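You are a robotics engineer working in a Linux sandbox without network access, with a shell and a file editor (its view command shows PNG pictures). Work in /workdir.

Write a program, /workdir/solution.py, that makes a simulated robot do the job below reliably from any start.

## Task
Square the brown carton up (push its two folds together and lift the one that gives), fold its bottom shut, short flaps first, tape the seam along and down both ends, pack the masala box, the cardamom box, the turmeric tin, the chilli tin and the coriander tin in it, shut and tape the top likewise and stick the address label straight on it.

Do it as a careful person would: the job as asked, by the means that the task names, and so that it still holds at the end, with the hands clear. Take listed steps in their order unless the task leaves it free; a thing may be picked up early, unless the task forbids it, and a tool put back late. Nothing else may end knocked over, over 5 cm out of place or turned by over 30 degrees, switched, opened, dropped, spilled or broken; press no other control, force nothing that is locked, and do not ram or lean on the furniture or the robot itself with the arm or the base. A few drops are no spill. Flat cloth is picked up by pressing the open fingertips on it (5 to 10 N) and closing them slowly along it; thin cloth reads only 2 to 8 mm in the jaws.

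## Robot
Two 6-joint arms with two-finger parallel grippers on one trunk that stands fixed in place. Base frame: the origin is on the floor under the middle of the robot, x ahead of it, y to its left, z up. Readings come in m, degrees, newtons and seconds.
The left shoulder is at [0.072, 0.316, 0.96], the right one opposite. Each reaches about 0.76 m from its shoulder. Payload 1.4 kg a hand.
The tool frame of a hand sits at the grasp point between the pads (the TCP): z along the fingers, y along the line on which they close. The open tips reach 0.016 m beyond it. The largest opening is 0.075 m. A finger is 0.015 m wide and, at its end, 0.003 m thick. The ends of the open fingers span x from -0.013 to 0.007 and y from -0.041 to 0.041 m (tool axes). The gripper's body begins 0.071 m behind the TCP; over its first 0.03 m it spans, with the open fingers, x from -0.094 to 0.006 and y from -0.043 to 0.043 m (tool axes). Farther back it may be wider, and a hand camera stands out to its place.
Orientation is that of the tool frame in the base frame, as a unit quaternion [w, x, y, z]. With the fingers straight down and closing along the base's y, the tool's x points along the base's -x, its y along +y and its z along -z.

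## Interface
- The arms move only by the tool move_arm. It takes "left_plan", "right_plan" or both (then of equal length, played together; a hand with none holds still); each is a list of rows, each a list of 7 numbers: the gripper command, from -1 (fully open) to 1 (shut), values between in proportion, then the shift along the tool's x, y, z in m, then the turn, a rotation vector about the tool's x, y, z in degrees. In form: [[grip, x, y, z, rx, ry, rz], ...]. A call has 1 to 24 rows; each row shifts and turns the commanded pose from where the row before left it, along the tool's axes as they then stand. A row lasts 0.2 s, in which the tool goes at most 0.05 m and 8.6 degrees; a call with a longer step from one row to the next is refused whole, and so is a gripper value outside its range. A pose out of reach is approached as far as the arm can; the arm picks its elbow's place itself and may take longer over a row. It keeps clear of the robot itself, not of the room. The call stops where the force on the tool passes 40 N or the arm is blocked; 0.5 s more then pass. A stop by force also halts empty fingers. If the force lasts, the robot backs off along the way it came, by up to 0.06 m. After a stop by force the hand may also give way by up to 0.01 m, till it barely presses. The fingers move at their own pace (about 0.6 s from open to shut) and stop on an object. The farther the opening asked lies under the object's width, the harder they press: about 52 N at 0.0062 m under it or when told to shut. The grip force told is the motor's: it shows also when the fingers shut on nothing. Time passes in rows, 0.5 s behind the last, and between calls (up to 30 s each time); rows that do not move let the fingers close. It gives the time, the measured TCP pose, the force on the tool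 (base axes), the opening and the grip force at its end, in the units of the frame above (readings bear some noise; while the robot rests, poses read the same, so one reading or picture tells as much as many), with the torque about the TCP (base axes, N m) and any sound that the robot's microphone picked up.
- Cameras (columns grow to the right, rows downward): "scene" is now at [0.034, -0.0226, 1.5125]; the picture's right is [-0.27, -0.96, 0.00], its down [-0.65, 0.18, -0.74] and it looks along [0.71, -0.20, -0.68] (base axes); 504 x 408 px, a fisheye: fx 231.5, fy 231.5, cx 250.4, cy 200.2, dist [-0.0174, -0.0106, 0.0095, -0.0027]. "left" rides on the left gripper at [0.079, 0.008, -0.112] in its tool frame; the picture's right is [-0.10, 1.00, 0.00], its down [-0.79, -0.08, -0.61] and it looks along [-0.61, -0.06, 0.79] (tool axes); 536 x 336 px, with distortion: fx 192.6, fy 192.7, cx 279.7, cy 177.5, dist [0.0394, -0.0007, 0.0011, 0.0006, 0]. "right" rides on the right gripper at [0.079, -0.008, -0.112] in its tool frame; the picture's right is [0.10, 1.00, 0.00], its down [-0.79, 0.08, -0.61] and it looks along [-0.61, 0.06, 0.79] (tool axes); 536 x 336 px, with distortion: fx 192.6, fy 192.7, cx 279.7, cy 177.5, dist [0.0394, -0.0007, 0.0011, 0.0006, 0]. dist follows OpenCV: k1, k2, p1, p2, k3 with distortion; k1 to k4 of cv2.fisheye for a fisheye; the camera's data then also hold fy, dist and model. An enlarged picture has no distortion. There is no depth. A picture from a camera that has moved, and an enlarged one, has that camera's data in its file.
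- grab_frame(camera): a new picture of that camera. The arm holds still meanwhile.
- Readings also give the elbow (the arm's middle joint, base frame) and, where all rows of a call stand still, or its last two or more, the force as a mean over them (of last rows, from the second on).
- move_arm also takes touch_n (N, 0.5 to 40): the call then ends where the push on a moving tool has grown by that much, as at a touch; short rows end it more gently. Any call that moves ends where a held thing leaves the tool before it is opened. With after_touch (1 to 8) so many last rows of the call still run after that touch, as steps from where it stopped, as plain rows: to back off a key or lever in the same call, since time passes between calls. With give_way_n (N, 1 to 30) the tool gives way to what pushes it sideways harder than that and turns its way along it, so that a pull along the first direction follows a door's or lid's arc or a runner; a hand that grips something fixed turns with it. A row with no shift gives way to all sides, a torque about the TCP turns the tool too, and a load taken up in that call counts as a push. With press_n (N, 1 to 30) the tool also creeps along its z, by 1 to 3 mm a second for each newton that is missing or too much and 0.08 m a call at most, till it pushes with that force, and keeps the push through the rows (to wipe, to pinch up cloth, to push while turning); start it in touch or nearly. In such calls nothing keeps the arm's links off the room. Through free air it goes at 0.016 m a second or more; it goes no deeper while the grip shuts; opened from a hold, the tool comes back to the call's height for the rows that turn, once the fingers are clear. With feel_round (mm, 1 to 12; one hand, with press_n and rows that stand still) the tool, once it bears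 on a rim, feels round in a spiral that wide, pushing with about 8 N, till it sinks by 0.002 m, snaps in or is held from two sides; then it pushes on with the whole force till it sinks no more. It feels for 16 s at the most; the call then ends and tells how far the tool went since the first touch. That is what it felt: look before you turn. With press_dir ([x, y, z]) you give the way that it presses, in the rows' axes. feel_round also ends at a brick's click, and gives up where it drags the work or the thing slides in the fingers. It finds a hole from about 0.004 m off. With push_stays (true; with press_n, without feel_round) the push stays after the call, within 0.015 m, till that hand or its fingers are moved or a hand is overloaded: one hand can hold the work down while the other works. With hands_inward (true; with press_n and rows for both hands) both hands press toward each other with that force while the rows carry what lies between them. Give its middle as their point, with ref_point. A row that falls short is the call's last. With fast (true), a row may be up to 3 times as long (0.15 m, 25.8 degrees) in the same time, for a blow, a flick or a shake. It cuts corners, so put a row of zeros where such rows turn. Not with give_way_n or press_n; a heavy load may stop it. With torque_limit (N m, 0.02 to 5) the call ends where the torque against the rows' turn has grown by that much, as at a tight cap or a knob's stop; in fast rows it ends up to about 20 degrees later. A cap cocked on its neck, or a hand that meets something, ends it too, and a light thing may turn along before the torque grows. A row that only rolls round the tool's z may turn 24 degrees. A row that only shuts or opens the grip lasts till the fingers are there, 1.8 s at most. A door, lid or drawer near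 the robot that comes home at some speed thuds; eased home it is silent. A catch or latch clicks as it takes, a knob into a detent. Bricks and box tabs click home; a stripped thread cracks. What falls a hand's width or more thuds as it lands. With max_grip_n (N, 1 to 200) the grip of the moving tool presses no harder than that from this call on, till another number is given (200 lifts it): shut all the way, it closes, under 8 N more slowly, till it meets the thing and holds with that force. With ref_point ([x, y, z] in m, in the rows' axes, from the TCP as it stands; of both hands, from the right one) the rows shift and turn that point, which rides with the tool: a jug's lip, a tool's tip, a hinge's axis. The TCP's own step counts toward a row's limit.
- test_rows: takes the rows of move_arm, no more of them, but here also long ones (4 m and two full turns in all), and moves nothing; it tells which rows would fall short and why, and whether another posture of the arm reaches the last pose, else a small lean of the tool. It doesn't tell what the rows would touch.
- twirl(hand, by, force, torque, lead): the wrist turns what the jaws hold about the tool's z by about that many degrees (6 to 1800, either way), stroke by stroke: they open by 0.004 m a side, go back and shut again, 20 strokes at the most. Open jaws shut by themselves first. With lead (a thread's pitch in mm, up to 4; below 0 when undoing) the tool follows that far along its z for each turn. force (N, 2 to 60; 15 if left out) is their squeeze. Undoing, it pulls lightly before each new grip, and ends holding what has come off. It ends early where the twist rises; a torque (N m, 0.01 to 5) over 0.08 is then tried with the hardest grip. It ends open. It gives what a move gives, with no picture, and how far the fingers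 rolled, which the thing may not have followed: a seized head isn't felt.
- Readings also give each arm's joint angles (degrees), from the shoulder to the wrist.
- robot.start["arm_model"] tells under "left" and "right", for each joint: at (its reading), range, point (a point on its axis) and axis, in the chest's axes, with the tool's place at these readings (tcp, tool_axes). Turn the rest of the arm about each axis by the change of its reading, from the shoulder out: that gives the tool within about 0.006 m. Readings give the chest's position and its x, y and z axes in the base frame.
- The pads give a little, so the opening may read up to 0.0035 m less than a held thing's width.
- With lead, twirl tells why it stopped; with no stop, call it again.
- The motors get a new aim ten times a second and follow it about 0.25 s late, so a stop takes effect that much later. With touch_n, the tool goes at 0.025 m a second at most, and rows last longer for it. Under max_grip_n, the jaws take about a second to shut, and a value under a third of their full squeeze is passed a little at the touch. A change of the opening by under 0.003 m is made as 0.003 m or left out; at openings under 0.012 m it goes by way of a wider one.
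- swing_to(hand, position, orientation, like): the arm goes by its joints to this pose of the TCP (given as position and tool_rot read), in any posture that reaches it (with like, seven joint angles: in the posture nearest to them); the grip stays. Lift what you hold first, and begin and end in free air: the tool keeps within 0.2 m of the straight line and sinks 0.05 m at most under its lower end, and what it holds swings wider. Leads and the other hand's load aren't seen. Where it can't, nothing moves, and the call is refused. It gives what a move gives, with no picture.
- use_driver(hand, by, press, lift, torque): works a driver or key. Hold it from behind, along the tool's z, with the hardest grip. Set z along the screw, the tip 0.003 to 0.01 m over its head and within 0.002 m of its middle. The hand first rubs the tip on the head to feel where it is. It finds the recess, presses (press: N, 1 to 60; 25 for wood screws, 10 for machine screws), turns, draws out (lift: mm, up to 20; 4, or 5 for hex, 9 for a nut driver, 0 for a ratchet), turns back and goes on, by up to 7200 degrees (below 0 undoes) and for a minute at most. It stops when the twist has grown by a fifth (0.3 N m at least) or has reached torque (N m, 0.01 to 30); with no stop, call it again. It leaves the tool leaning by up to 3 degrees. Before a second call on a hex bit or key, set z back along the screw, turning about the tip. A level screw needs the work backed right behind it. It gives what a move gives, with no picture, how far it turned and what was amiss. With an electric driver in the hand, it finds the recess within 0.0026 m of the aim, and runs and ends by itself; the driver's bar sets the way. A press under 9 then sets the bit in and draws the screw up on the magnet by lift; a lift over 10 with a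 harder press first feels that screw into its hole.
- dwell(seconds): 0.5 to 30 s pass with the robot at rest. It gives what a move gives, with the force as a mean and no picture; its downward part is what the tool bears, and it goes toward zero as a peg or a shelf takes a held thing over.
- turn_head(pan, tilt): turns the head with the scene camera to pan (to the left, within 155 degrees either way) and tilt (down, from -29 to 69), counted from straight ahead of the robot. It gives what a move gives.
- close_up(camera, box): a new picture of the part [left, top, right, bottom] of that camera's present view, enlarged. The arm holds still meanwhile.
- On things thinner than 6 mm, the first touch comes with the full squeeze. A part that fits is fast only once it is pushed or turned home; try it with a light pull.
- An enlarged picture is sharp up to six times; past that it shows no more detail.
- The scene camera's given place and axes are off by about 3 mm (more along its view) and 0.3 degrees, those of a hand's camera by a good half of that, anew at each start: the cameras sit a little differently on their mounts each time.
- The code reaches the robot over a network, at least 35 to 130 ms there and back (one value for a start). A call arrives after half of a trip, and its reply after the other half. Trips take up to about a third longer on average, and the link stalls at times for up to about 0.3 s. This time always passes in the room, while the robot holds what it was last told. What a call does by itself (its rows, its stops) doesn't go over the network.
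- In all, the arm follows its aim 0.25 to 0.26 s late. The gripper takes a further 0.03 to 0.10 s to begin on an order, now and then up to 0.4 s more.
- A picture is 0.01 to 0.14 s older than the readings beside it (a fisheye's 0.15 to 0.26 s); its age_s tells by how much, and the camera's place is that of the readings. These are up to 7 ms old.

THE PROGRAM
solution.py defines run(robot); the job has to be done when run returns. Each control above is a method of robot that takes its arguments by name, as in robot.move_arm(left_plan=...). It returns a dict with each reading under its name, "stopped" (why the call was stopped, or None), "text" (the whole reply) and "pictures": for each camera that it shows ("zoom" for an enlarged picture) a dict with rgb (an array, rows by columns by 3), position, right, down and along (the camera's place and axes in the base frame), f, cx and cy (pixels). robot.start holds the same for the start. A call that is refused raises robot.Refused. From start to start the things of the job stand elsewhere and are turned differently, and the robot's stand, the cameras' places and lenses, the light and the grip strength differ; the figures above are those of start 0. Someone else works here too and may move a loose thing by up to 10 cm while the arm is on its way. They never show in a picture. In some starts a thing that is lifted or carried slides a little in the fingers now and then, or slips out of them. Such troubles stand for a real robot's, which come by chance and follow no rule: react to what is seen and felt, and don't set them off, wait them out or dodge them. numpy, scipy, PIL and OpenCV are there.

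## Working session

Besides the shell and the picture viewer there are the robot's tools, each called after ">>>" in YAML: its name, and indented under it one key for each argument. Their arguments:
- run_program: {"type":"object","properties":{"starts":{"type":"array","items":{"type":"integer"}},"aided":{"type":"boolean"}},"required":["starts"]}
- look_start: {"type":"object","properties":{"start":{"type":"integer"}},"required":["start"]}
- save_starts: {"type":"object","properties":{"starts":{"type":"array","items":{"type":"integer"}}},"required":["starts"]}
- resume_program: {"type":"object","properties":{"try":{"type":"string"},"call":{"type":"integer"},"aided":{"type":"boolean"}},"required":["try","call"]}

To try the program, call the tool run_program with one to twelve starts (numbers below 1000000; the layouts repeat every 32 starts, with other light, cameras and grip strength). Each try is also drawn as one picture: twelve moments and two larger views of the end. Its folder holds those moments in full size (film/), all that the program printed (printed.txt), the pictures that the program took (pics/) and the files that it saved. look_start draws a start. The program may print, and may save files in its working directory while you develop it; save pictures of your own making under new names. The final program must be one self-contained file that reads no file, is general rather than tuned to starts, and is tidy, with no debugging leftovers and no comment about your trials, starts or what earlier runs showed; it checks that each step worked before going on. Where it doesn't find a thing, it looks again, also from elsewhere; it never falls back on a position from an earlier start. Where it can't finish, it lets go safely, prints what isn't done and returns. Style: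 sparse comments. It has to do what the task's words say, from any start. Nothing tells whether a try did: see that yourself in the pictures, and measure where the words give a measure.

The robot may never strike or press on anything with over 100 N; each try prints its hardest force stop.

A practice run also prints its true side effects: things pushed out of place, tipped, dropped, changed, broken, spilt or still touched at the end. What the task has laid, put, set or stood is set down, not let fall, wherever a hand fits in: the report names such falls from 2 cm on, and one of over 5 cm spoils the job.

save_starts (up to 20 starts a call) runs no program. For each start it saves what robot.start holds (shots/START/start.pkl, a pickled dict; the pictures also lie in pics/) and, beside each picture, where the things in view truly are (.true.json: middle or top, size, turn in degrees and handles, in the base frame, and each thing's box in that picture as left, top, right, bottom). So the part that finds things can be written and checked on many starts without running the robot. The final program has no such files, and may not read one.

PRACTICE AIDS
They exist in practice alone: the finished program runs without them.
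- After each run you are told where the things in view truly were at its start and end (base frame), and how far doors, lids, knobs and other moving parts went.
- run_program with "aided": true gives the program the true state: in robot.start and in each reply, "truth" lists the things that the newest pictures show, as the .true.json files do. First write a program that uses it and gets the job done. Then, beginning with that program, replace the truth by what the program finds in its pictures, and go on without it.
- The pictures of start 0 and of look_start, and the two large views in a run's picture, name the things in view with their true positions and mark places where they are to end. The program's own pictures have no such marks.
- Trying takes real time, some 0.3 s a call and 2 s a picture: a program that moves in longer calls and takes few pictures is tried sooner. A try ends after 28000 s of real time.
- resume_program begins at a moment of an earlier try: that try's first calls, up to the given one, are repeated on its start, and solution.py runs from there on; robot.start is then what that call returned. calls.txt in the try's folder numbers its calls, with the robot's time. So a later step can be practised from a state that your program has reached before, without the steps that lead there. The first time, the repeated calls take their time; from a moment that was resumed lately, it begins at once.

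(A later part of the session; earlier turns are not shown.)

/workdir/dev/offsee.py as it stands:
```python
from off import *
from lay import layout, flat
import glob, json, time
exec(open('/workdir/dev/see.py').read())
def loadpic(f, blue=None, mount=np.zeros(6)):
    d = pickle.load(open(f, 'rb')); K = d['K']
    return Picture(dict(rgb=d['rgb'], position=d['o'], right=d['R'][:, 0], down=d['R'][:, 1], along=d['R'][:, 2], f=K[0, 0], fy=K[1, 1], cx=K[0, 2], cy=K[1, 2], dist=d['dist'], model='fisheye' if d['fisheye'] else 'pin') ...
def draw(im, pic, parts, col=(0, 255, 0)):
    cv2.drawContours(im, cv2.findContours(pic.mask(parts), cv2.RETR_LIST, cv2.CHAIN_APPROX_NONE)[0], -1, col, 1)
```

```bash
cd /workdir/dev; sed -n 821,1190p job.py
```

```text
            self.attempt(self.shear_back if self.box_at(BENCH, 0.07, 28) else self.fetch_box)
            self.see_box(self.box.c[2], flaps, BENCH, 90)
        if abs(self.shear) > 20 or not self.box_at(BENCH, 0.04 * slack, 12 * slack):
            raise Failed('the carton does not stay square and in its place')

    def crease(self, k):
        """Pinches a flap and tips it in. A mere push would shear the empty tube flat or slide it away."""
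        box, side, arm = self.box, (-1) ** k, self.R if k < 2 else self.L
        wall = Box(*box.at(side * LENGTH / 2)[:2], box.yaw - self.shear, UPSIDE_RIM)

        def hold(angle, back=0.0, gap=0.0):
            s, c = sincos(angle)
            along = c * Z - s * side * (wall.t if k < 2 else box.n)
            if k < 2:
                p, Q = wall.at(0, 0.005) + 0.062 * along, tool(np.interp(angle, (0, 55), (0.95, 0.7)) * wall.n - along, -wall.n)
            else:
                p, Q = box.at(0.088, side * WIDTH / 2) + 0.058 * along, tool(-box.t - 0.33 * along, -along)
            return p - 0.004 * Z - back * Q[:, 2], Q, opening(gap)

        self.travel({arm: hold(self.flaps[k], 0.06, 0.045)})
        self.settle(arm, within=0.003)
        self.go(arm, *hold(self.flaps[k], 0, 0.045), step=0.014)
        self.go(arm, grip=1, max_grip_n=200)
        if not 0.0008 < arm.gap < 0.008:
            raise Upset('a flap was missed')
        self.move({arm: [hold(a) for a in np.linspace(self.flaps[k], 57, 5)[1:]]}, turn=5, rest=1)
        st(self, 'crease', arm), tr(self, 'now', 'brown carton')  #D
        self.move({arm: [hold(42), hold(30)]}, turn=5)
        tr(self, 'now', 'brown carton')  #D
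        self.go(arm, *hold(28, 0, 0.035))
        tr(self, 'now', 'brown carton')  #D
        self.go(arm, *hold(25, 0.06, 0.035))
        tr(self, 'now', 'brown carton')  #D

    def creased(self, k, flaps, tries):
        self.flaps[k] = 0
        for _ in range(tries):
            self.attempt(self.crease, k)
            self.see_box(UPSIDE_RIM, flaps)
            if self.flaps[k] > 12:
                return True

    def crease_flaps(self):
        self.true_tube((0, 0, 0, 0), 3)
        if not (self.creased(0, (20, 0, 0, 0), 3) and self.creased(1, (20, 20, 0, 0), 3)):
            raise Failed('the short flaps do not fold')
        self.true_tube((20, 20, 0, 0))

    def flap_pose(self, arm, short, angle, face=1, force=0.0):
        """The shut fingertips on the flap of that arm's side, from outside (face 1) or from inside."""
        t, n = self.box.t, self.box.n
        inward = -arm.side * (t if short else n)
        aside = np.interp(angle, (0, 45), (0, 0.035)) * (arm.side > 0 and self.box.c[2] == RIM)
        hinge = self.box.c - (inward * LENGTH / 2 + 0.012 * n if short else inward * WIDTH / 2 + aside * t)
        if short and arm.side > 0:
            R = tool(-Z + np.interp(angle, (30, 120), (0.7, 0.45)) * inward, t)
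        elif short:
            R = tool(-Z + np.interp(angle, (-30, 0, 120), (0.95, 0.75, 0.45)) * n, -n)
        else:
            R = tool(-Z + (0.8 * inward - 0.7 * t if arm.side > 0 else 0.6 * inward - 0.1 * t), t)
        s, c = sincos(angle)
        along, normal = s * inward + c * Z, face * (s * Z - c * inward)
        tip = hinge + 0.054 * along + 0.006 * normal
        if face * angle < 0:
            tip = hinge + FLAP * along - 0.02 * Z - 0.006 * face * inward
        return fingertip(arm, tip, arm.leant(tip - 0.016 * R[:, 2], R, 2), -force * normal)

    def bar_pose(self, h):
        """The slanted back of the right fingers level over both short flaps."""
        R = rot(self.box.t, -5) @ tool(-Z - 0.79 * self.box.t, -self.box.t)
        return self.box.at(-0.058, -0.027, h) - R @ vec(-0.005, 0, 0.016), R, 1

    def reach_flaps(self, arms, short, angle, face=1):
        goal = {a: self.flap_pose(a, short, angle, face) for a in arms}
        over = {a: lifted(p, self.box.c[2] + 0.11) for a, (p, R, _) in goal.items()}
        self.travel({a: (over[a], a.leant(over[a], goal[a][1]), 1) for a in arms})
        self.settle(*arms, within=0.006)
        self.move({a: [goal[a]] for a in arms}, step=0.02)
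        st(self, 'reached', *arms)  #D
        self.settle(*arms, within=0.005)

    def sweep(self, arms, short, start, end, face=1, force=0.0):
        angles = np.linspace(start, end, 2 + int(abs(end - start) / 15))[1:]
        self.move({a: [self.flap_pose(a, short, k, face, force) for k in angles] for a in arms}, step=0.016, rest=int(force > 0))

    def rise(self, *arms):
        self.move({a: [(p := lifted(a.cp, self.box.c[2] + 0.11), a.leant(p, a.cR))] for a in arms})

    def fold_short(self):
        arms, start = (self.L, self.R), np.clip(min(self.flaps[:2]) - 15, -65, 3)
        self.reach_flaps(arms, True, start)
        self.sweep(arms, True, start, 125, force=2)
        tr(self, 'now', 'brown carton'), print('short', [self.box.local(a.tip).round(3) for a in arms])  #D
        self.sweep(arms, True, 125, 50)
        self.rise(*arms)
        tr(self, 'now', 'brown carton')  #D

    def press_home(self, *arms):
        """A finger that has missed its flap meets nothing at the rim."""
        self.sweep(arms, False, 75, 93, force=10)
        st(self, 'shut'), tr(self, 'now', 'brown carton')  #D
        if not all(a.p[2] - a.cp[2] > 0.007 for a in arms):
            self.sweep(arms, False, 93, 35)
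            self.rise(*arms)
            raise Upset('a long flap has not gone home')

    def press_long(self):
        """Presses both long flaps home and lets them spring back."""
        arms = (self.L, self.R)
        self.press_home(*arms)
        self.sweep(arms, False, 93, 35)
        self.rise(*arms)
        self.blocks['carton'] = self.box.block(0.055, 0.01)
        self.rest()
        self.see_box(self.box.c[2], (90, 90, 50, 50))

    def nip(self, end):
        """Squeezes a short flap flat against the inside of its wall, so that it springs back level."""
        R, Q = self.R, tool(-Z + 0.35 * self.box.n, -self.box.n)

        def straddle(h, gap=0.06, off=0.0):
            p = self.box.at(end * (LENGTH / 2 + 0.002 + off - gap / 2), -0.005, h) - 0.016 * Q[:, 2]
            return p, R.leant(p, Q, 3), opening(gap)

        self.travel({R: straddle(0.095, off=0.01)})
        self.go(R, *straddle(0.045, off=0.01))
        self.settle(R, within=0.003)
        self.move({R: [straddle(-0.01, off=0.01), straddle(-0.042, off=0.002)]}, step=0.012)
        self.move({R: [straddle(-0.042, gap) for gap in (0.045, 0.03, 0.018, 0.012)]}, max_grip_n=200, rest=2, strict=False)
        self.go(R, grip=opening(0.005), rest=2, strict=False)
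        doubled = R.gap > 0.0062
        st(self, 'nip', R), print('squeeze', R.squeeze), tr(self, 'now', 'brown carton')  #D
        self.move({R: [straddle(-0.04, 0.03), straddle(-0.03, 0.05, 0.004), straddle(0.01, off=0.01), straddle(0.095)]}, step=0.02)
        tr(self, 'now', 'brown carton')  #D
        if not doubled:
            raise Upset('a short flap was missed')

    def fold_long(self):
        arms, start = (self.L, self.R), min(*self.flaps[2:], 30) - 22
        self.reach_flaps(arms, False, start)
        self.sweep(arms, False, start, 75, force=3)
        tr(self, 'now', 'brown carton'), print('long', [self.box.local(a.tip).round(3) for a in arms])  #D
        self.press_long()

    def tuck_short(self, flaps, mend):
        """Folds the short flaps in. If a finger misses, the other one shoves the carton."""
        for _ in range(4):
            before = vec(*self.box.c[:2], self.box.yaw)
            self.attempt(self.fold_short)
            self.see_box(self.box.c[2], flaps)
            if self.box_at(before, 0.02, 10) and min(self.flaps[:2]) > 5:
                return
            print('AGAIN moved')  #D
            mend()
        raise Failed('the short flaps do not fold')

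    def shut_short(self):
        """The short flaps have to lie level, or they jam the long ones."""
        self.tuck_short((50, 50, 0, 0), lambda: self.true_tube((50, 50, 0, 0), 1.5))
        for end in (-1, 1):
            self.on_box(self.nip, end)
            self.on_box(self.rest)
            self.see_box(UPSIDE_RIM, (90, 90, 0, 0))
        self.true_tube((90, 90, 0, 0), 1.4)

    def shut_bottom(self):
        for again in range(3):
            if again:
                self.true_tube((20, 20, 0, 0))
                self.shut_short()
            if all(self.creased(k, (90, 90, 0, 0), 2) for k in (2, 3)):
                return self.on_box(self.fold_long)
        raise Failed('the long flaps do not fold')

    def into_reach(self):
        self.place_box((*BENCH[:2], 148), 0.06, 8)

    def shut_top(self):
        self.into_reach()
        self.tuck_short((15, 15, *self.flaps[2:]), self.into_reach)
        self.flaps[:2] = 65
        self.on_box(self.fold_long_over)

    def raise_long(self, end):
        """Pushes the spread long flaps upright, both at once: one alone would slide the carton away."""
        arms, start = (self.L, self.R), np.clip(min(self.flaps[2:]) - 20, -65, end)
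        self.reach_flaps(arms, False, start)
        self.sweep(arms, False, start, 10, force=3)
        st(self, 'raised'), tr(self, 'now', 'brown carton')  #D
        self.sweep(arms, False, 10, end)
        self.rise(self.R)

    def fold_long_over(self):
        """The goods stop the short flaps, so the right hand holds them down while the far flap goes over them."""
        self.into_reach()
        if self.flaps[2] > 30:
            return self.fold_long()
        L, R, box = self.L, self.R, self.box
        start = -18
        self.raise_long(start)
        self.travel({R: self.bar_pose(0.1)})
        self.move({R: [self.bar_pose(0.05)]})
        self.settle(R)
        self.move({R: [self.bar_pose(-0.004)]}, step=0.012, rest=1)
        tr(self, 'now', 'brown carton')  #D
        self.sweep((L,), False, start, 54, force=3)
        st(self, 'long'), tr(self, 'now', 'brown carton')  #D
        self.move({R: [self.bar_pose(0.055)]}, step=0.025)
        self.move({R: [self.bar_pose(0.085), self.bar_pose(0.12)], L: [self.flap_pose(L, False, a, 1, 3) for a in (62, 75)]}, step=0.02)
        self.press_home(L)
        self.blocks['carton'] = box.block(0.07, 0.01)
        self.reach_flaps((R,), False, start)
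        self.sweep((R,), False, start, 75, force=3)
        self.press_long()

    def pinch_way(self, arm, tips, inward):
        """The best way to hold the shut fingers while their tip goes along these points on a wall."""
        ways = np.array([tool(-Z + k * inward + j * np.cross(Z, inward), yawed(a) @ X) for k in (0.5, 0.9) for j in (0, -0.7, 0.7) for a in range(0, 360, 30)])
        q, margin = zip(*(arm.chain.ik(tip - 0.016 * ways[:, :, 2], ways) for tip in tips))
        room = np.minimum(self.room(arm, q[0], 0), self.room(arm, q[-1], 0, ignore=('carton',)))
        return ways[np.argmax(np.minimum(np.min(margin, axis=0), 20) + 1000 * np.minimum(room, 0.012))]

    def steer_box(self, goal, on_the_spot):
        """Slides the closed carton toward the goal between two fingertips. To turn it on the spot, they push near opposite corners."""
        now, rim = vec(*self.box.c[:2], self.box.yaw), self.box.c[2]
        by = vec(*(goal[:2] - now[:2]) * (not on_the_spot), np.clip(wrap(goal[2] - now[2], 180), -65, 65))
        across = 90 if on_the_spot else 90 * round((80 - now[2] - by[2] / 2) / 90)
        across += 180 * (sincos(now[2] + by[2] / 2 + across + 30)[0] < 0)
        half, lever, squeeze = (WIDTH if across % 180 else LENGTH) / 2, 0.075 * np.sign(by[2]) * on_the_spot, 0.6 if on_the_spot else 8

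        def out(arm, s):
            return arm.side * yawed(now[2] + s * by[2] + across) @ X

        def tip(arm, s, off=0.0):
            return lifted(now + s * by, rim - 0.03) + (half + 0.003 + off) * out(arm, s) + lever * np.cross(Z, out(arm, s))

        hands = {a: self.pinch_way(a, [tip(a, 0, 0.02), tip(a, 0.5), tip(a, 1, 0.03)], -out(a, 0.5)) for a in (self.L, self.R)}

        def pinch(s, off=0.0, force=0.0):
            return {a: fingertip(a, tip(a, s, off), R, -force * out(a, s)) for a, R in hands.items()}

        self.travel(pinch(0, 0.035))
        self.settle(self.L, self.R, within=0.004)
        self.play(pinch(0, 0, squeeze), step=0.012)
        st(self, 'pinch'), tr(self, 'brown carton')  #D
        self.play(*(pinch(s, 0, squeeze) for s in np.linspace(0, 1, 6)[1:]), step=0.012, rest=1)
        st(self, 'steered'), tr(self, 'brown carton')  #D
        self.play(pinch(1, 0.035), step=0.018)
        self.note_box(vec(*(now + by), 0, *self.flaps), rim)

    def place_box(self, goal, within, degrees, suits=lambda: True):
        for _ in range(6):
            if self.box_at(goal, within, degrees) and suits():
                return
            flaps = self.flaps
            self.attempt(self.steer_box, np.array(goal), self.box_at(goal, min(within, 0.03), 90) and suits())
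            self.see_box(self.box.c[2], flaps, (*self.box.c[:2], goal[2]), 90)
        if not self.box_at(goal, 1.6 * within, 1.6 * degrees):
            raise Failed('the carton could not be slid into its place')

    def clamp(self, centre, yaw, roll, force=0.0, off=0.0):
        """The open left fingertips and the shut right ones on the long walls, rolled with the carton."""
        n = yawed(yaw - 90) @ X
        left, right = (centre + s * (WIDTH / 2 + 0.0015 + off) * n for s in (1, -1))
        Rl, Rr = tool(rot(n, roll - 82) @ -Z - n, -n), tool(rot(n, roll - 58) @ -Z + n, n) @ rot(Z, -90)
        return {self.L: (*self.L.loaded(left - Rl @ (0.005, 0, 0.016), Rl, (-force * n, left)), opening(0.055)),
                self.R: (*self.R.loaded(right - Rr @ (0, 0, 0.017), Rr, (force * n, right)), 1)}

    def roll_over(self):
        """Takes the carton between the hands and lays it on its far end, the open side toward the robot."""
        self.place_box((BENCH[0] + 0.01, BENCH[1], 154), 0.03, 13)
        box, yaw = self.box, 168
        ahead, n = -yawed(yaw) @ X, yawed(yaw - 90) @ X
        middle, foot = box.at(h=0.001 - HEIGHT / 2), vec(max(0.325, self.edge + 0.025), 0.035, TABLE)

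        def rolled(angle):
            return foot + rot(n, angle) @ ((FLAP + HEIGHT / 2) * Z - (LENGTH / 2 + 0.002) * ahead)

        self.travel(self.clamp(middle, box.yaw, 0, 0, 0.04))
        self.play(self.clamp(middle, box.yaw, 0, 0, 0.02), step=0.02)
        self.settle(self.L, self.R)
        self.play(self.clamp(middle, box.yaw, 0, 11), step=0.006, turn=2, rest=1)
        st(self, 'clamp'), tr(self, 'brown carton'), print('slack', (self.L.tip - self.R.tip) @ box.n - WIDTH)  #D
        way = [(lifted(middle + (rolled(70) - middle) * s, middle[2] + h), box.yaw + (yaw - box.yaw) * s, 70 * s)
               for s, h in ((0, 0.048), (0.25, 0.07), (0.5, 0.083), (0.75, 0.083), (1, 0.06))]
        self.play(*(self.clamp(*w, 13) for w in way), step=0.012, turn=4)
        st(self, 'aloft'), tr(self, 'brown carton')  #D
        self.play(*(self.clamp(rolled(a), yaw, a, 13) for a in (70, 80, 90)), step=0.012, turn=4)
        self.play(*(self.clamp(rolled(90), yaw, 85, 0, off) for off in (0.025, 0.045)), step=0.012)
        self.note_upended(vec(*(foot + (FLAP + HEIGHT) / 2 * ahead)[:2], yaw - 180))
        print('lying', self.lying)  #D
        st(self, 'rolled'), tr(self, 'now', 'brown carton')  #D

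    def note_upended(self, pose):
        self.lying, self.blocks['carton'] = pose, [slab(pose, (FLAP + HEIGHT, WIDTH + 0.005, LENGTH + 0.005))]

    def stand_upright(self):
        goal = Box(*BENCH, RIM)
        edge = lifted(self.lying, TABLE + LENGTH + 0.002) - yawed(self.lying[2]) @ X * (FLAP + HEIGHT) / 2
        self.stand_up(edge, self.lying[2], goal.at(-LENGTH / 2, 0, FLAP + 0.02))
        self.set_down(goal.at(-LENGTH / 2, 0, FLAP), heading(-goal.t))

    def posture(self, pic):
        """The outline is much the same in all three postures; the top is taped, plain or open."""
        pic.ignore(self.whole, self.drawings)
        shut, lying = find_box(pic, vec(*BENCH), UPSIDE_RIM, (90, 90, 90, 90), 90), find_upended(pic, vec(self.edge + 0.14, 0.02, -12))
        if shut is not None and np.median(tape_along(pic, shut, UPSIDE_RIM)) > 0.12:
            self.note_box(shut, UPSIDE_RIM)
            return 'upside down'
        if lying is not None and evenly_lit(pic, placed([CORNERS * (0.15, 0.12, 0)], lying, TABLE + LENGTH)):
            self.note_upended(lying)
            return 'on end'
        if (upright := find_box(pic, vec(*BENCH), RIM, (0, 0, 0, 0), 90)) is not None:
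            self.note_box(upright, RIM)
            return 'upright'

    def turn_over(self):
        posture = 'upside down'
        for _ in range(8):
            self.attempt(self.stand_upright if posture == 'on end' else self.roll_over)
            posture = self.search('the carton', WIDE_LOOKS, self.posture)
            print('POSTURE', posture)  #D
            if posture == 'upright':
                return
        raise Failed('the carton could not be turned over')

    def spread(self, short):
        """Bends a pair of flaps far outward, which also softens their creases."""
        arms = (self.L, self.R)
        self.reach_flaps(arms, short, 22, -1)
        self.sweep(arms, short, 22, -88, -1, 1)
        st(self, 'spread'), tr(self, 'now', 'brown carton')  #D
        self.sweep(arms, short, -88, -10, -1)
        self.rise(*arms)
        self.blocks['carton'] = self.box.block(0.07, 0.11)

    def spread_flaps(self):
        self.true_tube((0, 0, 0, 0))
        for short in (False, True):
            self.on_box(self.spread, short)
        self.on_box(self.rest)
        self.see_box(RIM, (-30, -40, -25, -28))


TAPING = ((0.435, 0.008, 152.0), (0.43, 0.0, 147.0), (0.423, -0.008, 142.0))
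WALL, OVER, TAIL = LENGTH / 2 + 0.014, 0.012, -0.04


class Taper(Folder):
    """Steers the gun's roller in the seam's plane: s along the seam, h over the top, with the handle leant ahead."""

    def gun_pose(self, s, h, lean, along=0.0, onto=0.0):
        box, (sin, cos) = self.box, sincos(lean)
        G = np.column_stack([-Z * cos - box.t * sin, Z * sin - box.t * cos, -box.n])
        r = box.at(*(self.shift + (s, 0.0008 * abs(along), h)))
        return self.R.loaded(r + G @ (self.grip[0] - ROLLER), G @ self.grip[1], (along * box.t - onto * Z, r), (5 * Z, r - G @ (0.12, -0.05, 0)))

    def roll(self, *way, step=0.01):
        self.move({self.R: [self.gun_pose(*w) for w in way]}, step=step, turn=4, rest=1, strict=False)
        at = self.box.local(self.on_gun(ROLLER)) - self.shift
        if way[-1][3:4] != (-1.5,) or 'snap' in self.heard: print('roll', mm(way[-1][:2]), *way[-1][2:], 'at', mm(at), 'F', mm(self.box.local(self.box.c + self.R.force) / 1000), gunerr(self), self.last.get('heard', ''))  #D
        self.R.trim = self.R.trim - 0.5 * at[1] * self.box.n
        return at

    def hover(self, s, h, lean):
        at = self.roll((s, h, lean), step=0.015)
        self.R.trim = self.R.trim - (at[0] - s) * self.box.t - 0.6 * (at[2] - h) * Z

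    def sight_roller(self):
        """The arm bends, so the roller is not where its readings put it. A touch on the table and a look tell where it is."""
```

```bash
cd /workdir/dev; sed -n 1191,1540p job.py; cat main.py; cat dbg.py e1.py
```

```text
        R, box = self.R, self.box
        self.shift = vec(0, -0.16, TABLE + OVER - box.c[2])
        self.travel({R: self.gun_pose(-0.06, 0.04, 0)})
        self.check_grip()
        self.roll((-0.06, 0.025, 0))
        self.move({R: [self.gun_pose(-0.06, -0.035, 0)]}, step=0.004, touch_n=7, strict=False)
        high = np.clip(TABLE + OVER - self.on_gun(ROLLER)[2] - 0.002, -0.02, 0.02)
        print('touch', mm([high]), gunerr(self))  #D
        self.roll((-0.06, 0.04, 0))
        read, strip = self.on_gun(ROLLER), self.on_gun(STRIP)
        pic = self.look(read + 0.04 * Z, 60).ignore(self.whole, self.drawings)
        pic.free *= pic.mask([read + CORNERS * 0.085]) > pic.mask(box_shape((*box.c[:2], box.yaw, 0, *self.flaps), box.c[2]))
        tape = 2 * np.clip(pic.card(), 0, 1) - 1
        off = pic.fit(tape, lambda x: [strip + x], [(a, b, high) for a in (-0.015, 0, 0.015) for b in (-0.015, 0, 0.015)], (0.004, 0.004, 0), 3)
        print('sight', mm(box.local(box.c + off)), round(pic.share(tape, [strip + off]), 2), gunerr(self))  #D
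        if pic.share(tape, [strip + off]) < 0.2 or np.linalg.norm(off) > 0.045:
            raise Upset('the roller is not to be seen')
        self.shift = -box.local(box.c + off)

    def check_grip(self):
        if self.gun_slid():
            raise Upset('the tape gun has slid in the fingers')

    def pin(self, at, R, gap, force, above):
        L, p = self.L, at - 0.014 * R[:, 2]
        self.travel({L: (p + above * Z, R, opening(gap))})
        self.settle(L)
        push = 0.3 * force
        for _ in range(4):
            self.move({L: [L.loaded(p, R, (-push * Z, p))]}, step=0.01, rest=2)
            if L.force[2] > force - 3:
                break
            push += min(0.8 * (force - L.force[2]), 8)
        st(self, 'pin', L)  #D

    def unpin(self, aside):
        self.go(self.L, self.L.p + 0.055 * Z + aside, self.L.R, step=0.015)

    def is_shut(self):
        self.see_box(self.box.c[2], (90, 90, 90, 90))
        raised = flaps_raised(self.picture, (*self.box.c[:2], self.box.yaw), self.box.c[2])
        print('raised', np.round(raised, 2))  #D
        return max(raised) < 0.3

    def hold_shut(self):
        """The open left hand presses both long flaps down."""
        before = vec(*self.box.c[:2], self.box.yaw)
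        for aside in (0, -0.009, 0.009):
            self.pin(self.box.at(0.06, aside, 0.006), tool(-Z - 0.6 * self.box.t, self.box.t), 0.075, 24, 0.08)
            shut = self.is_shut()
            if not self.box_at(before, 0.025, 8):
                raise Upset('the carton has slid away')
            if shut:
                return
            self.unpin(0.03 * Z)
        raise Upset('the long flaps cannot be held down')

    def start_tape(self):
        """Rolls up the far end and over its edge. The tape rips off its roll if it has taken."""
        self.travel({self.R: self.gun_pose(-0.15, 0.02, 0)})
        self.check_grip()
        for aside in (0, 0.011, -0.022):
            self.shift[1] += aside
            self.roll((-0.15, 0.02, 0), (-0.15, -0.028, 0), step=0.015)
            self.hover(-0.15, TAIL, 0)
            self.heard = []
            self.roll((-WALL, TAIL, 0, 9, -1))
            wall = self.roll((-WALL, -0.028, 0, 9, -1))[0]
            self.roll((-WALL, -0.014, 0, 9, -2), (-WALL, -0.008, 0, 1, -1))
            self.roll((-WALL, 0.022, 5, 0, -1))
            if 'rip' in self.heard:
                self.shift[0] += np.clip(wall + WALL - 0.011, -0.01, 0.02)
                self.heard = []
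                return self.land_roller()
        raise Upset('the tape does not take')

    def land_roller(self):
        """Sets the roller on the top right at its edge: the tape tears if the roller skips much of it."""
        self.hover(-0.11, 0.024, 12)
        for s in (-0.101, -0.09, -0.079):
            self.roll((s, 0.022, 12))
            if (high := self.roll((s, OVER, 12, 1, 7))[2] - OVER) > -0.007:
                self.shift[2] += high
                return
            self.roll((-WALL, 0.024, 12))
        raise Upset('the roller does not find the top')

    def press_on(self, s, lean):
        at = self.roll((s, OVER, lean, 1, 7))
        if at[0] < s - 0.04 or abs(at[1]) > 0.025:
            raise Upset('the roller has left the seam')
        return at

    def end_tape(self):
        """Rolls on till the roller drops over the near edge, then down that end, and tips the gun back till its blade cuts."""
        self.shift[2] += self.press_on(0.065, 54)[2] - OVER
        top = self.press_on(0.08, 54)[2]
        for s in np.arange(0.089, 0.16, 0.009):
            if (at := self.press_on(s, 54))[2] < top - 0.0045:
                break
        self.shift[0] += 0.7 * (at[0] - WALL)
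        h = -0.016
        at = self.roll((WALL, h, 54, -7, 1))
        whole = 'snap' not in self.heard
        for _ in range(4):
            if at[2] > TAIL + 0.007:
                h += max(TAIL + 0.003 - at[2], -0.016)
                at = self.roll((WALL, h, 54, -7, 1))
        self.heard = []
        for lean in range(54, 13, -5):
            self.roll((WALL, h, lean, -1.5))
            if 'snap' in self.heard:
                break
        self.tape_ran = whole and 'snap' in self.heard
        self.roll((0.145, TAIL, lean), (0.145, 0.05, 10), step=0.015)

    def card_room(self, box):
        return outside(box.at(-0.209, 0, 0.065), *self.blocks['card'][0]) - 0.06

    def has_room_to_tape(self):
        """The gun's roll starts close to the card, and its handle ends close to the left shoulder."""
        return self.card_room(self.box) > -0.015 and self.box.at(0.36)[1] < 0.205

    def lay_tape(self):
        self.tape_ran = False
        goal = next((k for k in TAPING if self.card_room(Box(*k, self.box.c[2])) > 0.015), TAPING[-1])
        self.place_box(goal, 0.03, 6, self.has_room_to_tape)
        self.bring_gun(self.park)
        self.take_gun(TAPE_GRIP)
        self.sight_roller()
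        self.hold_shut()
        box = self.box
        self.start_tape()
        self.press_on(-0.05, 15)
        self.unpin(0.02 * box.t)
        self.pin(box.at(0, 0.06, 0.004), tool(-Z - 1.4 * box.n - 0.55 * box.t, -Z), 0.04, 20, 0.03)
        self.press_on(0.02, 34)
        self.end_tape()
        self.unpin(0.03 * box.n)
        self.rest(self.L)
        self.lay_gun(self.park)

    def taped(self):
        shut = self.is_shut()
        box, pic = self.box, self.picture
        richer = tape_along(pic, (*box.c[:2], box.yaw), box.c[2])
        tail, *sides = [pic.share(pic.sat - pic.hue / 60, [box.at(LENGTH / 2, w, -0.034) + CORNERS * (0, 0.016, 0.012) @ yawed(-box.yaw)]) for w in (0, -0.052, 0.052)]
        print('taped', np.round(richer, 2), round(tail - np.mean(sides), 2))  #D
        return shut and self.tape_ran and min(richer) > max(0.08, 0.45 * np.median(richer)) and tail - np.mean(sides) > 0.06

    def tape_seam(self):
        self.until(self.taped, 'the seam is not taped', self.lay_tape, tries=4)


PACKET_SLOTS = ((-0.057, -0.033, 22), (-0.057, 0.033, 22))
TIN_SLOTS = ((0.074, -0.033, 3), (0.074, 0.033, 3), (0.019, 0, 15))


class Packer(Taper):
    def free_slot(self, name):
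        """Place along and across the carton, and pitch of the hand, with room for the thing and the fingers."""
        size = GOODS[name][0]
        slots = np.array([(s + a, w + b, pitch, 0.01 * k + np.hypot(a, b)) for k, (s, w, pitch) in enumerate(TIN_SLOTS if size is TIN else PACKET_SLOTS)
                          for a in np.arange(-0.006, 0.031, 0.003) * -np.sign(s - 0.03) for b in np.arange(-0.036, 0.037, 0.003)])
        slots = slots[(np.abs(slots[:, 0]) < 0.105 - size[0] / 2) & (np.abs(slots[:, 1]) < 0.0365)]
        outline = np.vstack([(RING if size is TIN else CORNERS) * size, [(-0.008, k * (size[1] / 2 + 0.004), 0) for k in (-1, 0, 1)]])
        points = self.box.c + (slots[:, None, :2] + outline[:, :2]) @ np.array([self.box.t, self.box.n])
        points[..., 2] = TABLE + 0.018
        room = np.min([np.ones(len(slots))] + [outside(points, *k).min(1) for blocks in self.inside.values() for k in blocks], axis=0)
        k = np.argmin(slots[:, 3] + 12 * np.maximum(0.004 - room, 0))
        print('slot', name, mm(slots[k, :2]), mm([room[k]]))  #D
        return (*slots[k, :2], int(slots[k, 2]))

    def sight_held(self, name, hang):
        """Where the held thing truly is against the hand's reading, along and across the carton."""
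        L, box = self.L, self.box
        seen = find_held(self.look(L.p, 50), name, vec(*L.p[:2], box.yaw), L.p[2] - hang)
        if seen is None:
            raise Upset(f'the {name} is not to be seen in the hand')
        s, w, _ = np.clip(box.local(seen) - box.local(L.p), -0.02, 0.02)
        self.across.append(w)
        print('held', mm((s, w)), thing(self, name) and mm(box.local(np.array(thing(self, name)['centre'])) - box.local(L.p)))  #D
        return s, np.median(self.across)

    def pack_one(self, name):
        L, box = self.L, self.box
        s, w, pitch = self.free_slot(name)
        self.see_goods(name)
        pitches = sorted(range(0, pitch + 11, 4), key=lambda a: abs(a - pitch))
        if (way := self.grasp(name, pitches)) is None:
            self.set_aside(name, BENCH_ZONES)
            if (way := self.grasp(name, pitches)) is None:
                raise Failed(f'the {name} cannot be taken upright')
        self.pick(name, way)
        R = rot(box.t, -250 * w) @ yawed(box.yaw + 180) @ rot(Y, -pitch) @ down()
        hang = GRASP_Z - TABLE + 0.00025 * pitch
        spot = lifted(box.at(s, w), TABLE + 0.011 + hang)
        inward = lifted(box.c - spot, 0) * 0.25
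        over = spot + inward + 0.165 * Z
        self.travel({L: (over, L.leant(over, R, 8))})
        self.go(L, spot + inward + 0.11 * Z, R, step=0.02)
        self.settle(L)
        along, across = self.sight_held(name, hang)
        spot, R = spot - along * box.t - across * box.n, rot(box.t, 220 * across) @ R
        self.move({L: [(spot + inward + 0.055 * Z, R), (spot + 0.045 * Z,)]}, step=0.015)
        self.put(spot, L.gap + 0.012)
        intrue(self, name, s, w)  #D
        self.move({L: [(spot + 0.045 * Z,), (spot + inward + 0.11 * Z,), (over, L.leant(over, R, 8))]}, step=0.025)

    def packed(self, name):
        self.see_box(RIM, self.flaps)
        for other in {name, *self.inside}:
            if (pose := find_packed(self.picture, other, (*self.box.c[:2], self.box.yaw), RIM)) is not None:
                self.inside[other] = goods_blocks(other, pose)
        return name in self.inside

    def pack(self):
        self.across, self.inside = [], {}
        for name in GOODS:
            self.until(partial(self.packed, name), f'the {name} is not in the carton', self.pack_one, name)
            del self.goods[name]
            self.blocks.pop(name, None)


ASIDE = -0.022


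def pinch_pose(tip, yaw, pitch):
    """Jaws that close on a level sheet, with their ends at tip."""
    R = yawed(yaw) @ rot(Y, 90 - pitch) @ tool(X, Y)
    return tip - 0.016 * R[:, 2], R


class Job(Packer):
    def return_gun(self):
        self.bring_gun(self.gun_home)

    def turn_box(self):
        self.place_box((*BENCH[:2], 208), 0.03, 7)

    def pinch_label(self, middle, depth):
        """Closes the right fingers on the end that juts from the feeder; that bends it upward."""
        R = self.R
        aim, Q = pinch_pose(middle - (LABEL[0] / 2 - depth) * yawed(self.label[2]) @ X, self.label[2], 45)
        self.travel({R: (aim - 0.05 * Q[:, 2], Q, opening(0.045))})
        for back in (0.015, 0):
            self.settle(R)
            seen = find_label_near(self.without_arms(self.glance(R), 0.001), self.label)
            print('label hover', seen is not None and mm((seen - middle) @ yawed(self.label[2])))  #D
            if seen is None or np.linalg.norm(seen - middle) > 0.028:
                raise Upset('the label has been moved')
            self.go(R, aim + seen - middle - back * Q[:, 2], step=0.01)
        self.settle(R)
        self.go(R, grip=opening(0.014), max_grip_n=200, strict=False)
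        self.go(R, R.cp + 0.01 * Z, grip=1, rest=3, strict=False)
        st(self, 'label', R)  #D
        return R.gap < 0.008

    def peel_label(self):
        """The label is too thin to show in the opening, so only a look tells whether it has come along."""
        R = self.R
        self.see_feeder()
        middle = lifted(self.label, LABEL_Z)
        if not (self.pinch_label(middle, 0.013) or self.pinch_label(middle, 0.007)):
            raise Upset('the fingers close on the feeder')
        clear = R.p + yawed(self.label[2]) @ (-0.05, 0, 0.09)
        if self.go(R, clear, step=0.012, strict=False):
            self.go(R, clear, step=0.012)
        st(self, 'peeled', R)  #D
        R.load = np.array([[x, 0, z, 0.015] for x in (-0.025, 0.025) for z in (0.03, 0.06, 0.1)])
        self.travel({R: self.label_hold(-0.02, 0.11)})
        st(self, 'carried', R)  #D
        if find_label(self.look(middle), lambda p: np.linalg.norm(p - middle) < 0.05) is not None:
            R.let_go()
            raise Upset('the label has stayed on its feeder')

    def take_label(self):
        self.persist(self.peel_label, review=lambda: len(self.R.load))

    def label_hold(self, ahead, h):
        return pinch_pose(self.box.at(-ahead, ASIDE, h), self.box.yaw - 180, 58)

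    def aim_label(self):
        """Steers the hanging label over its place, by sight."""
        R, box = self.R, self.box
        p, Q = self.label_hold(-0.02, 0.11)
        self.travel({R: (p, Q)})
        self.settle(R)
        edge = p + 0.005 * Q[:, 2]
        for _ in range(4):
            pic = self.look(box.at(0, ASIDE, 0.05), 45)
            pic.free[:] = 1
            seen = find_held_label(pic, edge, box.yaw - 180)
            tr(self, 'address label')  #D
            if seen is None:
                raise Upset('the label is not in the hand')
            off, turned = lifted(seen - edge, 0), seen[2] - box.yaw + 180
            if np.linalg.norm(off) < 0.004 and abs(turned) < 1.5:
                return
            R.trim, R.twist = R.trim - off, yawed(-turned) @ R.twist
            self.go(R, rest=1)

    def dab(self, at, force, gap=0.0):
        """The left fingertips press on the top."""
        Q = tool(-Z - 0.6 * self.box.n, self.box.n)
        return (*fingertip(self.L, at, Q, -force * Z)[:2], opening(gap))

    def press_label(self, s, w):
        over = self.dab(self.box.at(s, w, 0.045), 0, 0.03)
        self.travel({self.L: over})
        self.settle(self.L)
        self.move({self.L: [self.dab(self.box.at(s, w, 0.002), 8, 0.03)]}, step=0.008, rest=1)
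        st(self, 'dab', self.L)  #D
        return over

    def lay_label(self):
        """The free end lands first and the left hand presses it on; then the right hand lets go."""
        L, R, box = self.L, self.R, self.box
        self.aim_label()
        for way in ((-0.02, 0.075), (-0.021, 0.062), (-0.03, 0.048), (-0.039, 0.035), (-0.044, 0.024)):
            self.move({R: [self.label_hold(*way)]}, step=0.008, rest=1)
        over = self.press_label(-0.028, ASIDE)
        R.let_go()
        self.go(R, R.cp + 0.006 * Z, grip=opening(0.015))
        self.go(R, R.cp + 0.04 * box.t, step=0.006)
        self.go(R, R.cp + 0.03 * box.t + 0.05 * Z)
        self.rest(R)
        self.move({L: [over]}, step=0.015)

    def see_label(self):
        self.persist(self.rest)
        self.see_box(RIM, (90, 90, 90, 90))
        pose, fits = find_stuck_label(self.picture, vec(*self.box.at(0, ASIDE)[:2], self.box.yaw), RIM + 0.003)
        s, w, _ = self.box.local(pose)
        print('label', mm((s, w)), round(wrap(pose[2] - self.box.yaw, 180), 1), round(fits, 2)), tr(self, 'address label', 'brown carton')  #D
        if fits < 0.6:
            raise Failed('the label is not on the carton')
        return s, w, wrap(pose[2] - self.box.yaw, 180)

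    def stick_label(self):
        self.persist(self.lay_label, review=lambda: not len(self.R.load))
        s, w, _ = self.see_label()
        self.persist(lambda: [self.move({self.L: [self.press_label(s + d, w)]}, step=0.015) for d in (0.038, 0, -0.038)])
        if abs(self.see_label()[2]) > 8:
            raise Failed('the label is askew')

    def give_up(self):
        for last in (self.back_off, *(partial(self.set_down_here, a) for a in (self.L, self.R) if len(a.load)), self.rest):
            with suppress(Failed, Upset, self.robot.Refused):
                last()


def run(robot):
    job = Job(robot)
    steps = [('square the carton up', (job.survey, job.square, job.park_gun, job.stand_tube)),
             ('fold its bottom shut', (job.crease_flaps, job.shut_short, job.shut_bottom)),
             ('tape the bottom', (job.tape_seam,)),
             ('pack the goods', (job.turn_over, job.spread_flaps, job.pack)),
             ('fold the top shut', (job.shut_top,)),
             ('tape the top', (job.tape_seam,)),
             ('put the tape gun back', (job.return_gun,)),
             ('stick the label on', (job.turn_box, job.take_label, job.stick_label))]
    while steps:
        try:
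            for part in steps[0][1]:
                part()
        except Exception as trouble:
            print(f'Stopped: {trouble}. Not done: {", ".join(name for name, _ in steps)}.')
            return job.give_up()
        steps.pop(0)
    print('The carton is packed, taped and labelled.')

# ---- development helpers ----
from PIL import Image
import pickle, time, glob, copy, sys
np.set_printoptions(precision=4, suppress=True, linewidth=200)
NPIC = [0]
def shot(b, v, reply=None):
    NPIC[0] += 1
    f = sys._getframe(2); names = []
    while f and len(names) < 1:
        if f.f_code.co_name not in ('search', 'find', '<lambda>', 'look', 'glance'): names.append(f.f_code.co_name)
        f = f.f_back
    name = 'p%03d_%s' % (NPIC[0], names[0])
    Image.fromarray(v.rgb).save(name + '.png')
    if reply and reply.get('truth'): b.last['truth'] = reply['truth']
    d = {k: getattr(v, k) for k in ('o', 'R', 'K', 'fisheye', 'dist', 'blue')}
    d.update(truth=reply and reply.get('truth'), q=(b.L.q, b.R.q), gap=(b.L.gap, b.R.gap), free=np.packbits(v.free > 0))
    pickle.dump(d, open(name + '.pkl', 'wb'))
PEEK = ()
def st(b, tag, *arms):
    if tag in PEEK: b.look((arms or (b.R,))[0].p - 0.05 * Z, 85)
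    for a in arms or (b.L, b.R):
        print('  ', tag, a.name[0], 't%.0f' % b.last['t'], mm(a.p), 'e', mm(a.p - a.cp), 'F', mm(a.force / 1000), 'gap %.1f' % (1000 * a.gap))
def tr(b, *keys):
    out = []
    for t in b.last.get('truth') or []:
        n = t['name'].replace('brown carton ', '')
        if 'now' in t and 'now' in keys and not (abs(t['now']) < 2.5 or 'wall' in n and abs(t['now'] - 90) < 3.5): out.append('%s=%.0f' % (''.join(w[0] for w in n.split()), t['now']))
        elif t['name'] in keys: out.append('%s %s/%.0f/%s' % (n, mm(t.get('centre', t.get('top'))), t.get('yaw'), t.get('tilt')))
    if out: print('   T:', ' '.join(sorted(out)))
def thing(b, name):
    for t in b.last.get('truth') or []:
        if t['name'] == name: return t
def err(b, name, pose):
    t = thing(b, name if name not in ('flat', 'tube', 'box') else 'brown carton'); more = ''
    if not t: return print('seen', name, np.round(pose, 3)) if 'gun' not in name else None
    c, yaw = np.array(t['centre']), t['yaw']
    if name in ('flat', 'tube'):
        yaw += 90; c = c - 0.075 * yawed(yaw) @ Y
        w = thing(b, 'brown carton left wall') or thing(b, 'brown carton right wall'); more = w and w['now']
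    if name == 'address label': yaw += 90
    if name == 'box':
        d = min((s * 0.0765 * yawed(yaw - pose[3]) @ Y for s in (1, -1)), key=lambda d: np.linalg.norm((c + d)[:2] - pose[:2])); c = c + d; more = t['tilt']
    e = (1000 * (pose[:2] - c[:2])).round()
    if name not in ('box', 'tube', 'flat'):
        if np.abs(e).max() < 5.5 and ('tin' in name or abs(wrap(pose[2] - yaw, 180)) < 6): return
    print('seen', name, mm(pose[:2]), mm(pose[2:] / 1000), 'err', mm(e / 1000), round(wrap(pose[2] - yaw, 180), 1), more)
def truebox(b):
    t = thing(b, 'brown carton')
    if not t: return b.box
    c = np.array(t['centre']); k = min((t['yaw'], t['yaw'] + 180), key=lambda a: abs(wrap(a - b.box.yaw)))
    n = yawed(k - 90) @ X
    c = min((c + s * 0.0765 * n for s in (1, -1)), key=lambda p: np.linalg.norm((p - b.box.c)[:2]))
    return Box(*c[:2], k, b.box.c[2])
def gunerr(b):
    g = thing(b, 'red tape gun')
    if not g: return ''
    c, h = np.array(g['centre']), np.array(g['handles'][0])
    ec, eh = c - b.on_gun(vec(0, 0, 0.029)), h - b.on_gun(vec(-0.0927, -0.0178, 0.029))
    e = ec + 1.5 * (ec - eh)
    return 'err ' + mm(b.box.local(b.box.c + e)) + ' true ' + mm(truebox(b).local(b.on_gun(ROLLER) + e))
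def gunseen(b):
    t = thing(b, 'red tape gun'); p, G = gun_frame(b.gun)
    if t:
        e = (p + G @ (0, 0, 0.029) - t['centre'], p + G @ (-0.0927, -0.0178, 0.029) - t['handles'][0])
        if np.abs(e).max() > 0.006 or len(b.gun) > 3: print('seen gun', b.gun.round(3), 'err', mm(e[0]), mm(e[1]), 'tilt', t.get('tilt'), round(np.degrees(np.arccos(G[2, 2]))))
def mm(v): return ','.join('%d' % round(1000 * x) for x in v)
def intrue(b, name, s, w):
    t = thing(b, name)
    if t: print('   inside', name, mm(truebox(b).local(np.array(t['centre'])) - (s, w, -0.077)), round(wrap(t['yaw'] - b.box.yaw, 180)), t.get('tilt'))
_take = Body.take
_KNOWN = ('stopped', 'text', 'truth', 'pictures', 'chest', 'head pan', '_position', '_tool_rot', '_contact_force', '_mean force', '_wrist_torque', '_finger_gap', '_gripper_force', '_joint angles', '_elbow', 'joints allow', 'stops so far')
def _logtake(self, r):
    for k in r:
        if k != 't' and not any(s in k for s in _KNOWN) and not (k == 'heard' and set(r[k].split(', ')) == {'rip'}): print('   [t=%s] %s: %s' % (r.get('t'), k, r[k]))
    if r.get('stopped'): print('   [t=%s] STOP %s' % (r.get('t'), r['stopped'].split(';')[0].split('(the read')[0]))
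    return _take(self, r)
Body.take = _logtake
_route = Body.route
def _logroute(self, arm, goal, gap, **k):
    way = _route(self, arm, goal, gap, **k)
    Q = np.vstack([np.linspace(a, b, 2 + int(np.abs(b - a).max() / 0.07)) for a, b in zip(way, way[1:])])
    r = self.room(arm, Q, gap)
    if r.min() < min(r[0], r[-1], 0.015) - 0.006 or r[-1] < -0.004: print('   TIGHT route', arm.name, r[[0, r.argmin(), -1]].round(3), sys._getframe(2).f_code.co_name)
    return way
Body.route = _logroute
class Counted:
    def __init__(self, robot): self.__dict__.update(real=robot, n=0)
    def __getattr__(self, k):
        v = getattr(self.real, k)
        if k in ('start', 'Refused'): return v
        def call(*a, **kw):
            self.n += 1
            return v(*a, **kw)
        return call
def _key(b): return np.r_[b.last['t'] * 0.002, b.L.p, b.R.p]
def mark(b, name):
    b.go(b.R)
    d = {k: v for k, v in b.__dict__.items() if k not in ('robot', 'L', 'R', 'last', 'whole', 'box', 'picture')}
    d['whole'] = {k: getattr(b.whole, k) for k in ('o', 'R', 'K', 'fisheye', 'dist', 'blue', 'rgb')}
    if getattr(b, 'box', None): d['box'] = (*b.box.c[:2], b.box.yaw, b.box.c[2])
    arms = [{k: getattr(x, k) for k in ('cp', 'cR', 'sent', 'trim', 'twist', 'grip', 'load')} for x in (b.L, b.R)]
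    pickle.dump((_key(b), name, d, arms, b.robot.n), open('mark_%03d_%s.pkl' % (b.robot.n, name), 'wb'))
    print('== %s @%d t=%.0f cpu=%.0f' % (name, b.robot.n, b.last['t'], time.process_time()))
def resume(b):
    b.robot = Counted(b.robot)
    if b.last['t'] < 0.5: return None
    best = min(((np.abs(m[0] - _key(b)).sum(), i, m) for i, m in enumerate(pickle.load(open(f, 'rb')) for f in sorted(glob.glob('/workdir/runs/*/mark_*.pkl'))[::-1][:500])), key=lambda k: (round(k[0], 3), k[1]))
    _, name, d, arms, b.robot.n = best[2]
    w = Picture.__new__(Picture); w.__dict__.update(d['whole']); d['whole'] = w
    if 'box' in d: d['box'] = Box(*d['box'])
    d['blocks']['trunk'] = b.blocks['trunk']
    if 'box' in d and d['box'].c[2] < 0.87: d['box'].c[2] = RIM
    b.__dict__.update(d); b.note_card(*b.card)
    for x, s in zip((b.L, b.R), arms): x.__dict__.update(s)
    print('resumed after', name, round(best[0], 4))
    if name in ('crease_flaps', 'shut_short', 'spread_flaps'):
        b.see_box(b.box.c[2], tuple(b.flaps)); b.true_tube(tuple(b.flaps))
    return name
import builtins
LOG = open('log.txt', 'w')
def print(*a, **k):
    builtins.print(*a, file=LOG, flush=True)
def stages(b, names, last=None):
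    done = resume(b)
    for name in names[names.index(done) + 1 if done else 0:]:
        try: getattr(b, name.rstrip('0123456789'))()
        except (Failed, Upset) as e:
            builtins.print('FAILED', name, e); print('FAILED', name, e); b.look(vec(0.42, 0, 0.8), 110); tr(b, 'now', 'brown carton'); return
        mark(b, name)
        if name == last: return
ALL = ['survey', 'square', 'park_gun', 'stand_tube', 'crease_flaps', 'shut_short', 'shut_bottom', 'tape_seam', 'turn_over', 'spread_flaps', 'pack', 'shut_top', 'tape_seam2', 'return_gun', 'turn_box', 'take_label', 'stick_label']
def run(robot):
    stages(Job(robot), ALL, LAST)
```

```bash
cd /workdir/dev; cat t63.py offjob.py; cat /workdir/sm /workdir/lg1; tail -12 /workdir/runs/111_start109/log.txt; tail -12 /workdir/runs/112_start104/log.txt
```

```text
from offjob import *
def mm(v): return ','.join('%d' % round(1000 * x) for x in v)
import offjob; offjob.mm = mm
for f, pose in (('108_start109/mark_234', (0.447, -0.258, 198.15, -6.1, 183, -0.004)), ('108_start104/mark_269', (0.453, -0.351, 152.4, -6.5, 189, -0.009))):
    b = job(f'/workdir/runs/{f}_shut_bottom.pkl'); b.note_card(*b.card); b.note_gun(np.array(pose))
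    for g in odd_grips():
        p, Q = gun_hold(b.gun, g)
        if Q[2, 2] < -0.3 and g[0][0] == -0.07: print(mm(g[0]), g[1][:, 2].round(1), g[1][:, 0].round(1), mm(p), rooms(b, b.R, p, Q, 0.075))
from offsee import *
exec(open('/workdir/dev/job.py').read())
def job(f):
    m = pickle.load(open(f, 'rb'))
    class Rb: start = S
    b = (globals().get('Job') or Folder)(Rb); b.__dict__.update({k: v for k, v in m[2].items() if k != 'whole'})
    if 'box' in m[2]: b.box = Box(*m[2]['box'])
    b.L.q = b.L.chain.ik(vec(0, 0.54, 0.96), down(105))[0]; b.R.q = b.R.chain.ik(vec(0, -0.44, 0.96), down(-105))[0]
    return b
def rooms(b, a, p, Rm, gap):
    q, m = a.chain.ik(p, Rm); c, r = a.balls(q, gap)
    out = {n: min((float((d := outside(c[0], *k) - r).min().round(3)), int(d.argmin()) - len(r)) for k in ks) for n, ks in b.blocks.items()}
    return round(float(m)), {n: v for n, v in out.items() if v[0] < 0.025}
#!/bin/bash
# usage: sm RUN : troubles of each try
for d in /workdir/runs/$1_*; do echo "## ${d##*/}"; grep "UPSET\|AGAIN\|TIGHT\|^==\|STOP\|FAILED\|POSTURE [uo][pn][s ]\|thud\|^fetch\|out of reach" $d/log.txt | grep -v "as much as was asked\|^ *\[t=[0-9.]*\] STOP.*held thing left" | sed 's/ t=[0-9]* cpu.*//; s/^== /=/; s/ @/@/; s/stopped in row//; s/the force on the tool passed its limit/force/; s/approached as far as the arm can//; s/(the readings.*//; s/; the commanded.*//; s/  */ /g' | cut -c1-125 | tr '\n' ';' | sed 's/=survey[^;]*;//'; echo; done
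#!/bin/bash
# usage: lg1 RUN START [from pattern] [lines]
sed -n "/${3:-.}/,\$p" /workdir/runs/$1_start$2/log.txt | sed 's/array//g; s/np.float64//g; s/brown carton /bc /g; s/=-0/=0/g; s/  */ /g; s/(the readings.*//' | cut -c1-170 | head -${4:-60}
   pinch l t766 455,51,900 e 14,19,-9 F 6,10,3 gap 0.0
   pinch r t766 402,-109,906 e -14,-18,-12 F -9,-14,5 gap 0.0
   steered l t768 471,85,899 e 25,17,-6 F 0,8,-2 gap 0.0
   steered r t768 395,-65,906 e -22,-17,-15 F -9,-10,2 gap 0.0
seen box [  0.435   0.008 152.      0.     90.     90.     45.75   52.5  ]
seen box [  0.436   0.005 152.75    0.     90.     90.     45.75   55.   ]
gun hover (array([-4., -2., -1.]), np.float64(-1.8))
   gun r t814 340,-198,767 e 0,-1,0 F 0,0,3 gap 21.9
UPSET drop dropped
seen box [  0.437   0.009 152.875   0.     90.     90.     46.5    52.5  ]
fallen [  0.447  -0.258 198.15   -6.1   183.     -0.004] [0.86 0.82 0.2 ]
FAILED the tape gun has fallen out of reach
resumed after shut_bottom 0.0008
== drop 4
gun hover (array([9., 5., 2.]), np.float64(-0.6))
   gun r t642 333,-225,768 e -1,0,1 F -1,1,1 gap 22.0
UPSET drop dropped
   [t=657.8] heard: thud
seen box [  0.435   0.007 151.85    0.     90.     90.     46.5    52.5  ]
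fallen [  0.453  -0.351 152.4    -6.5   189.     -0.009] [0.68 0.85 0.25]
FAILED the tape gun has fallen out of reach
```

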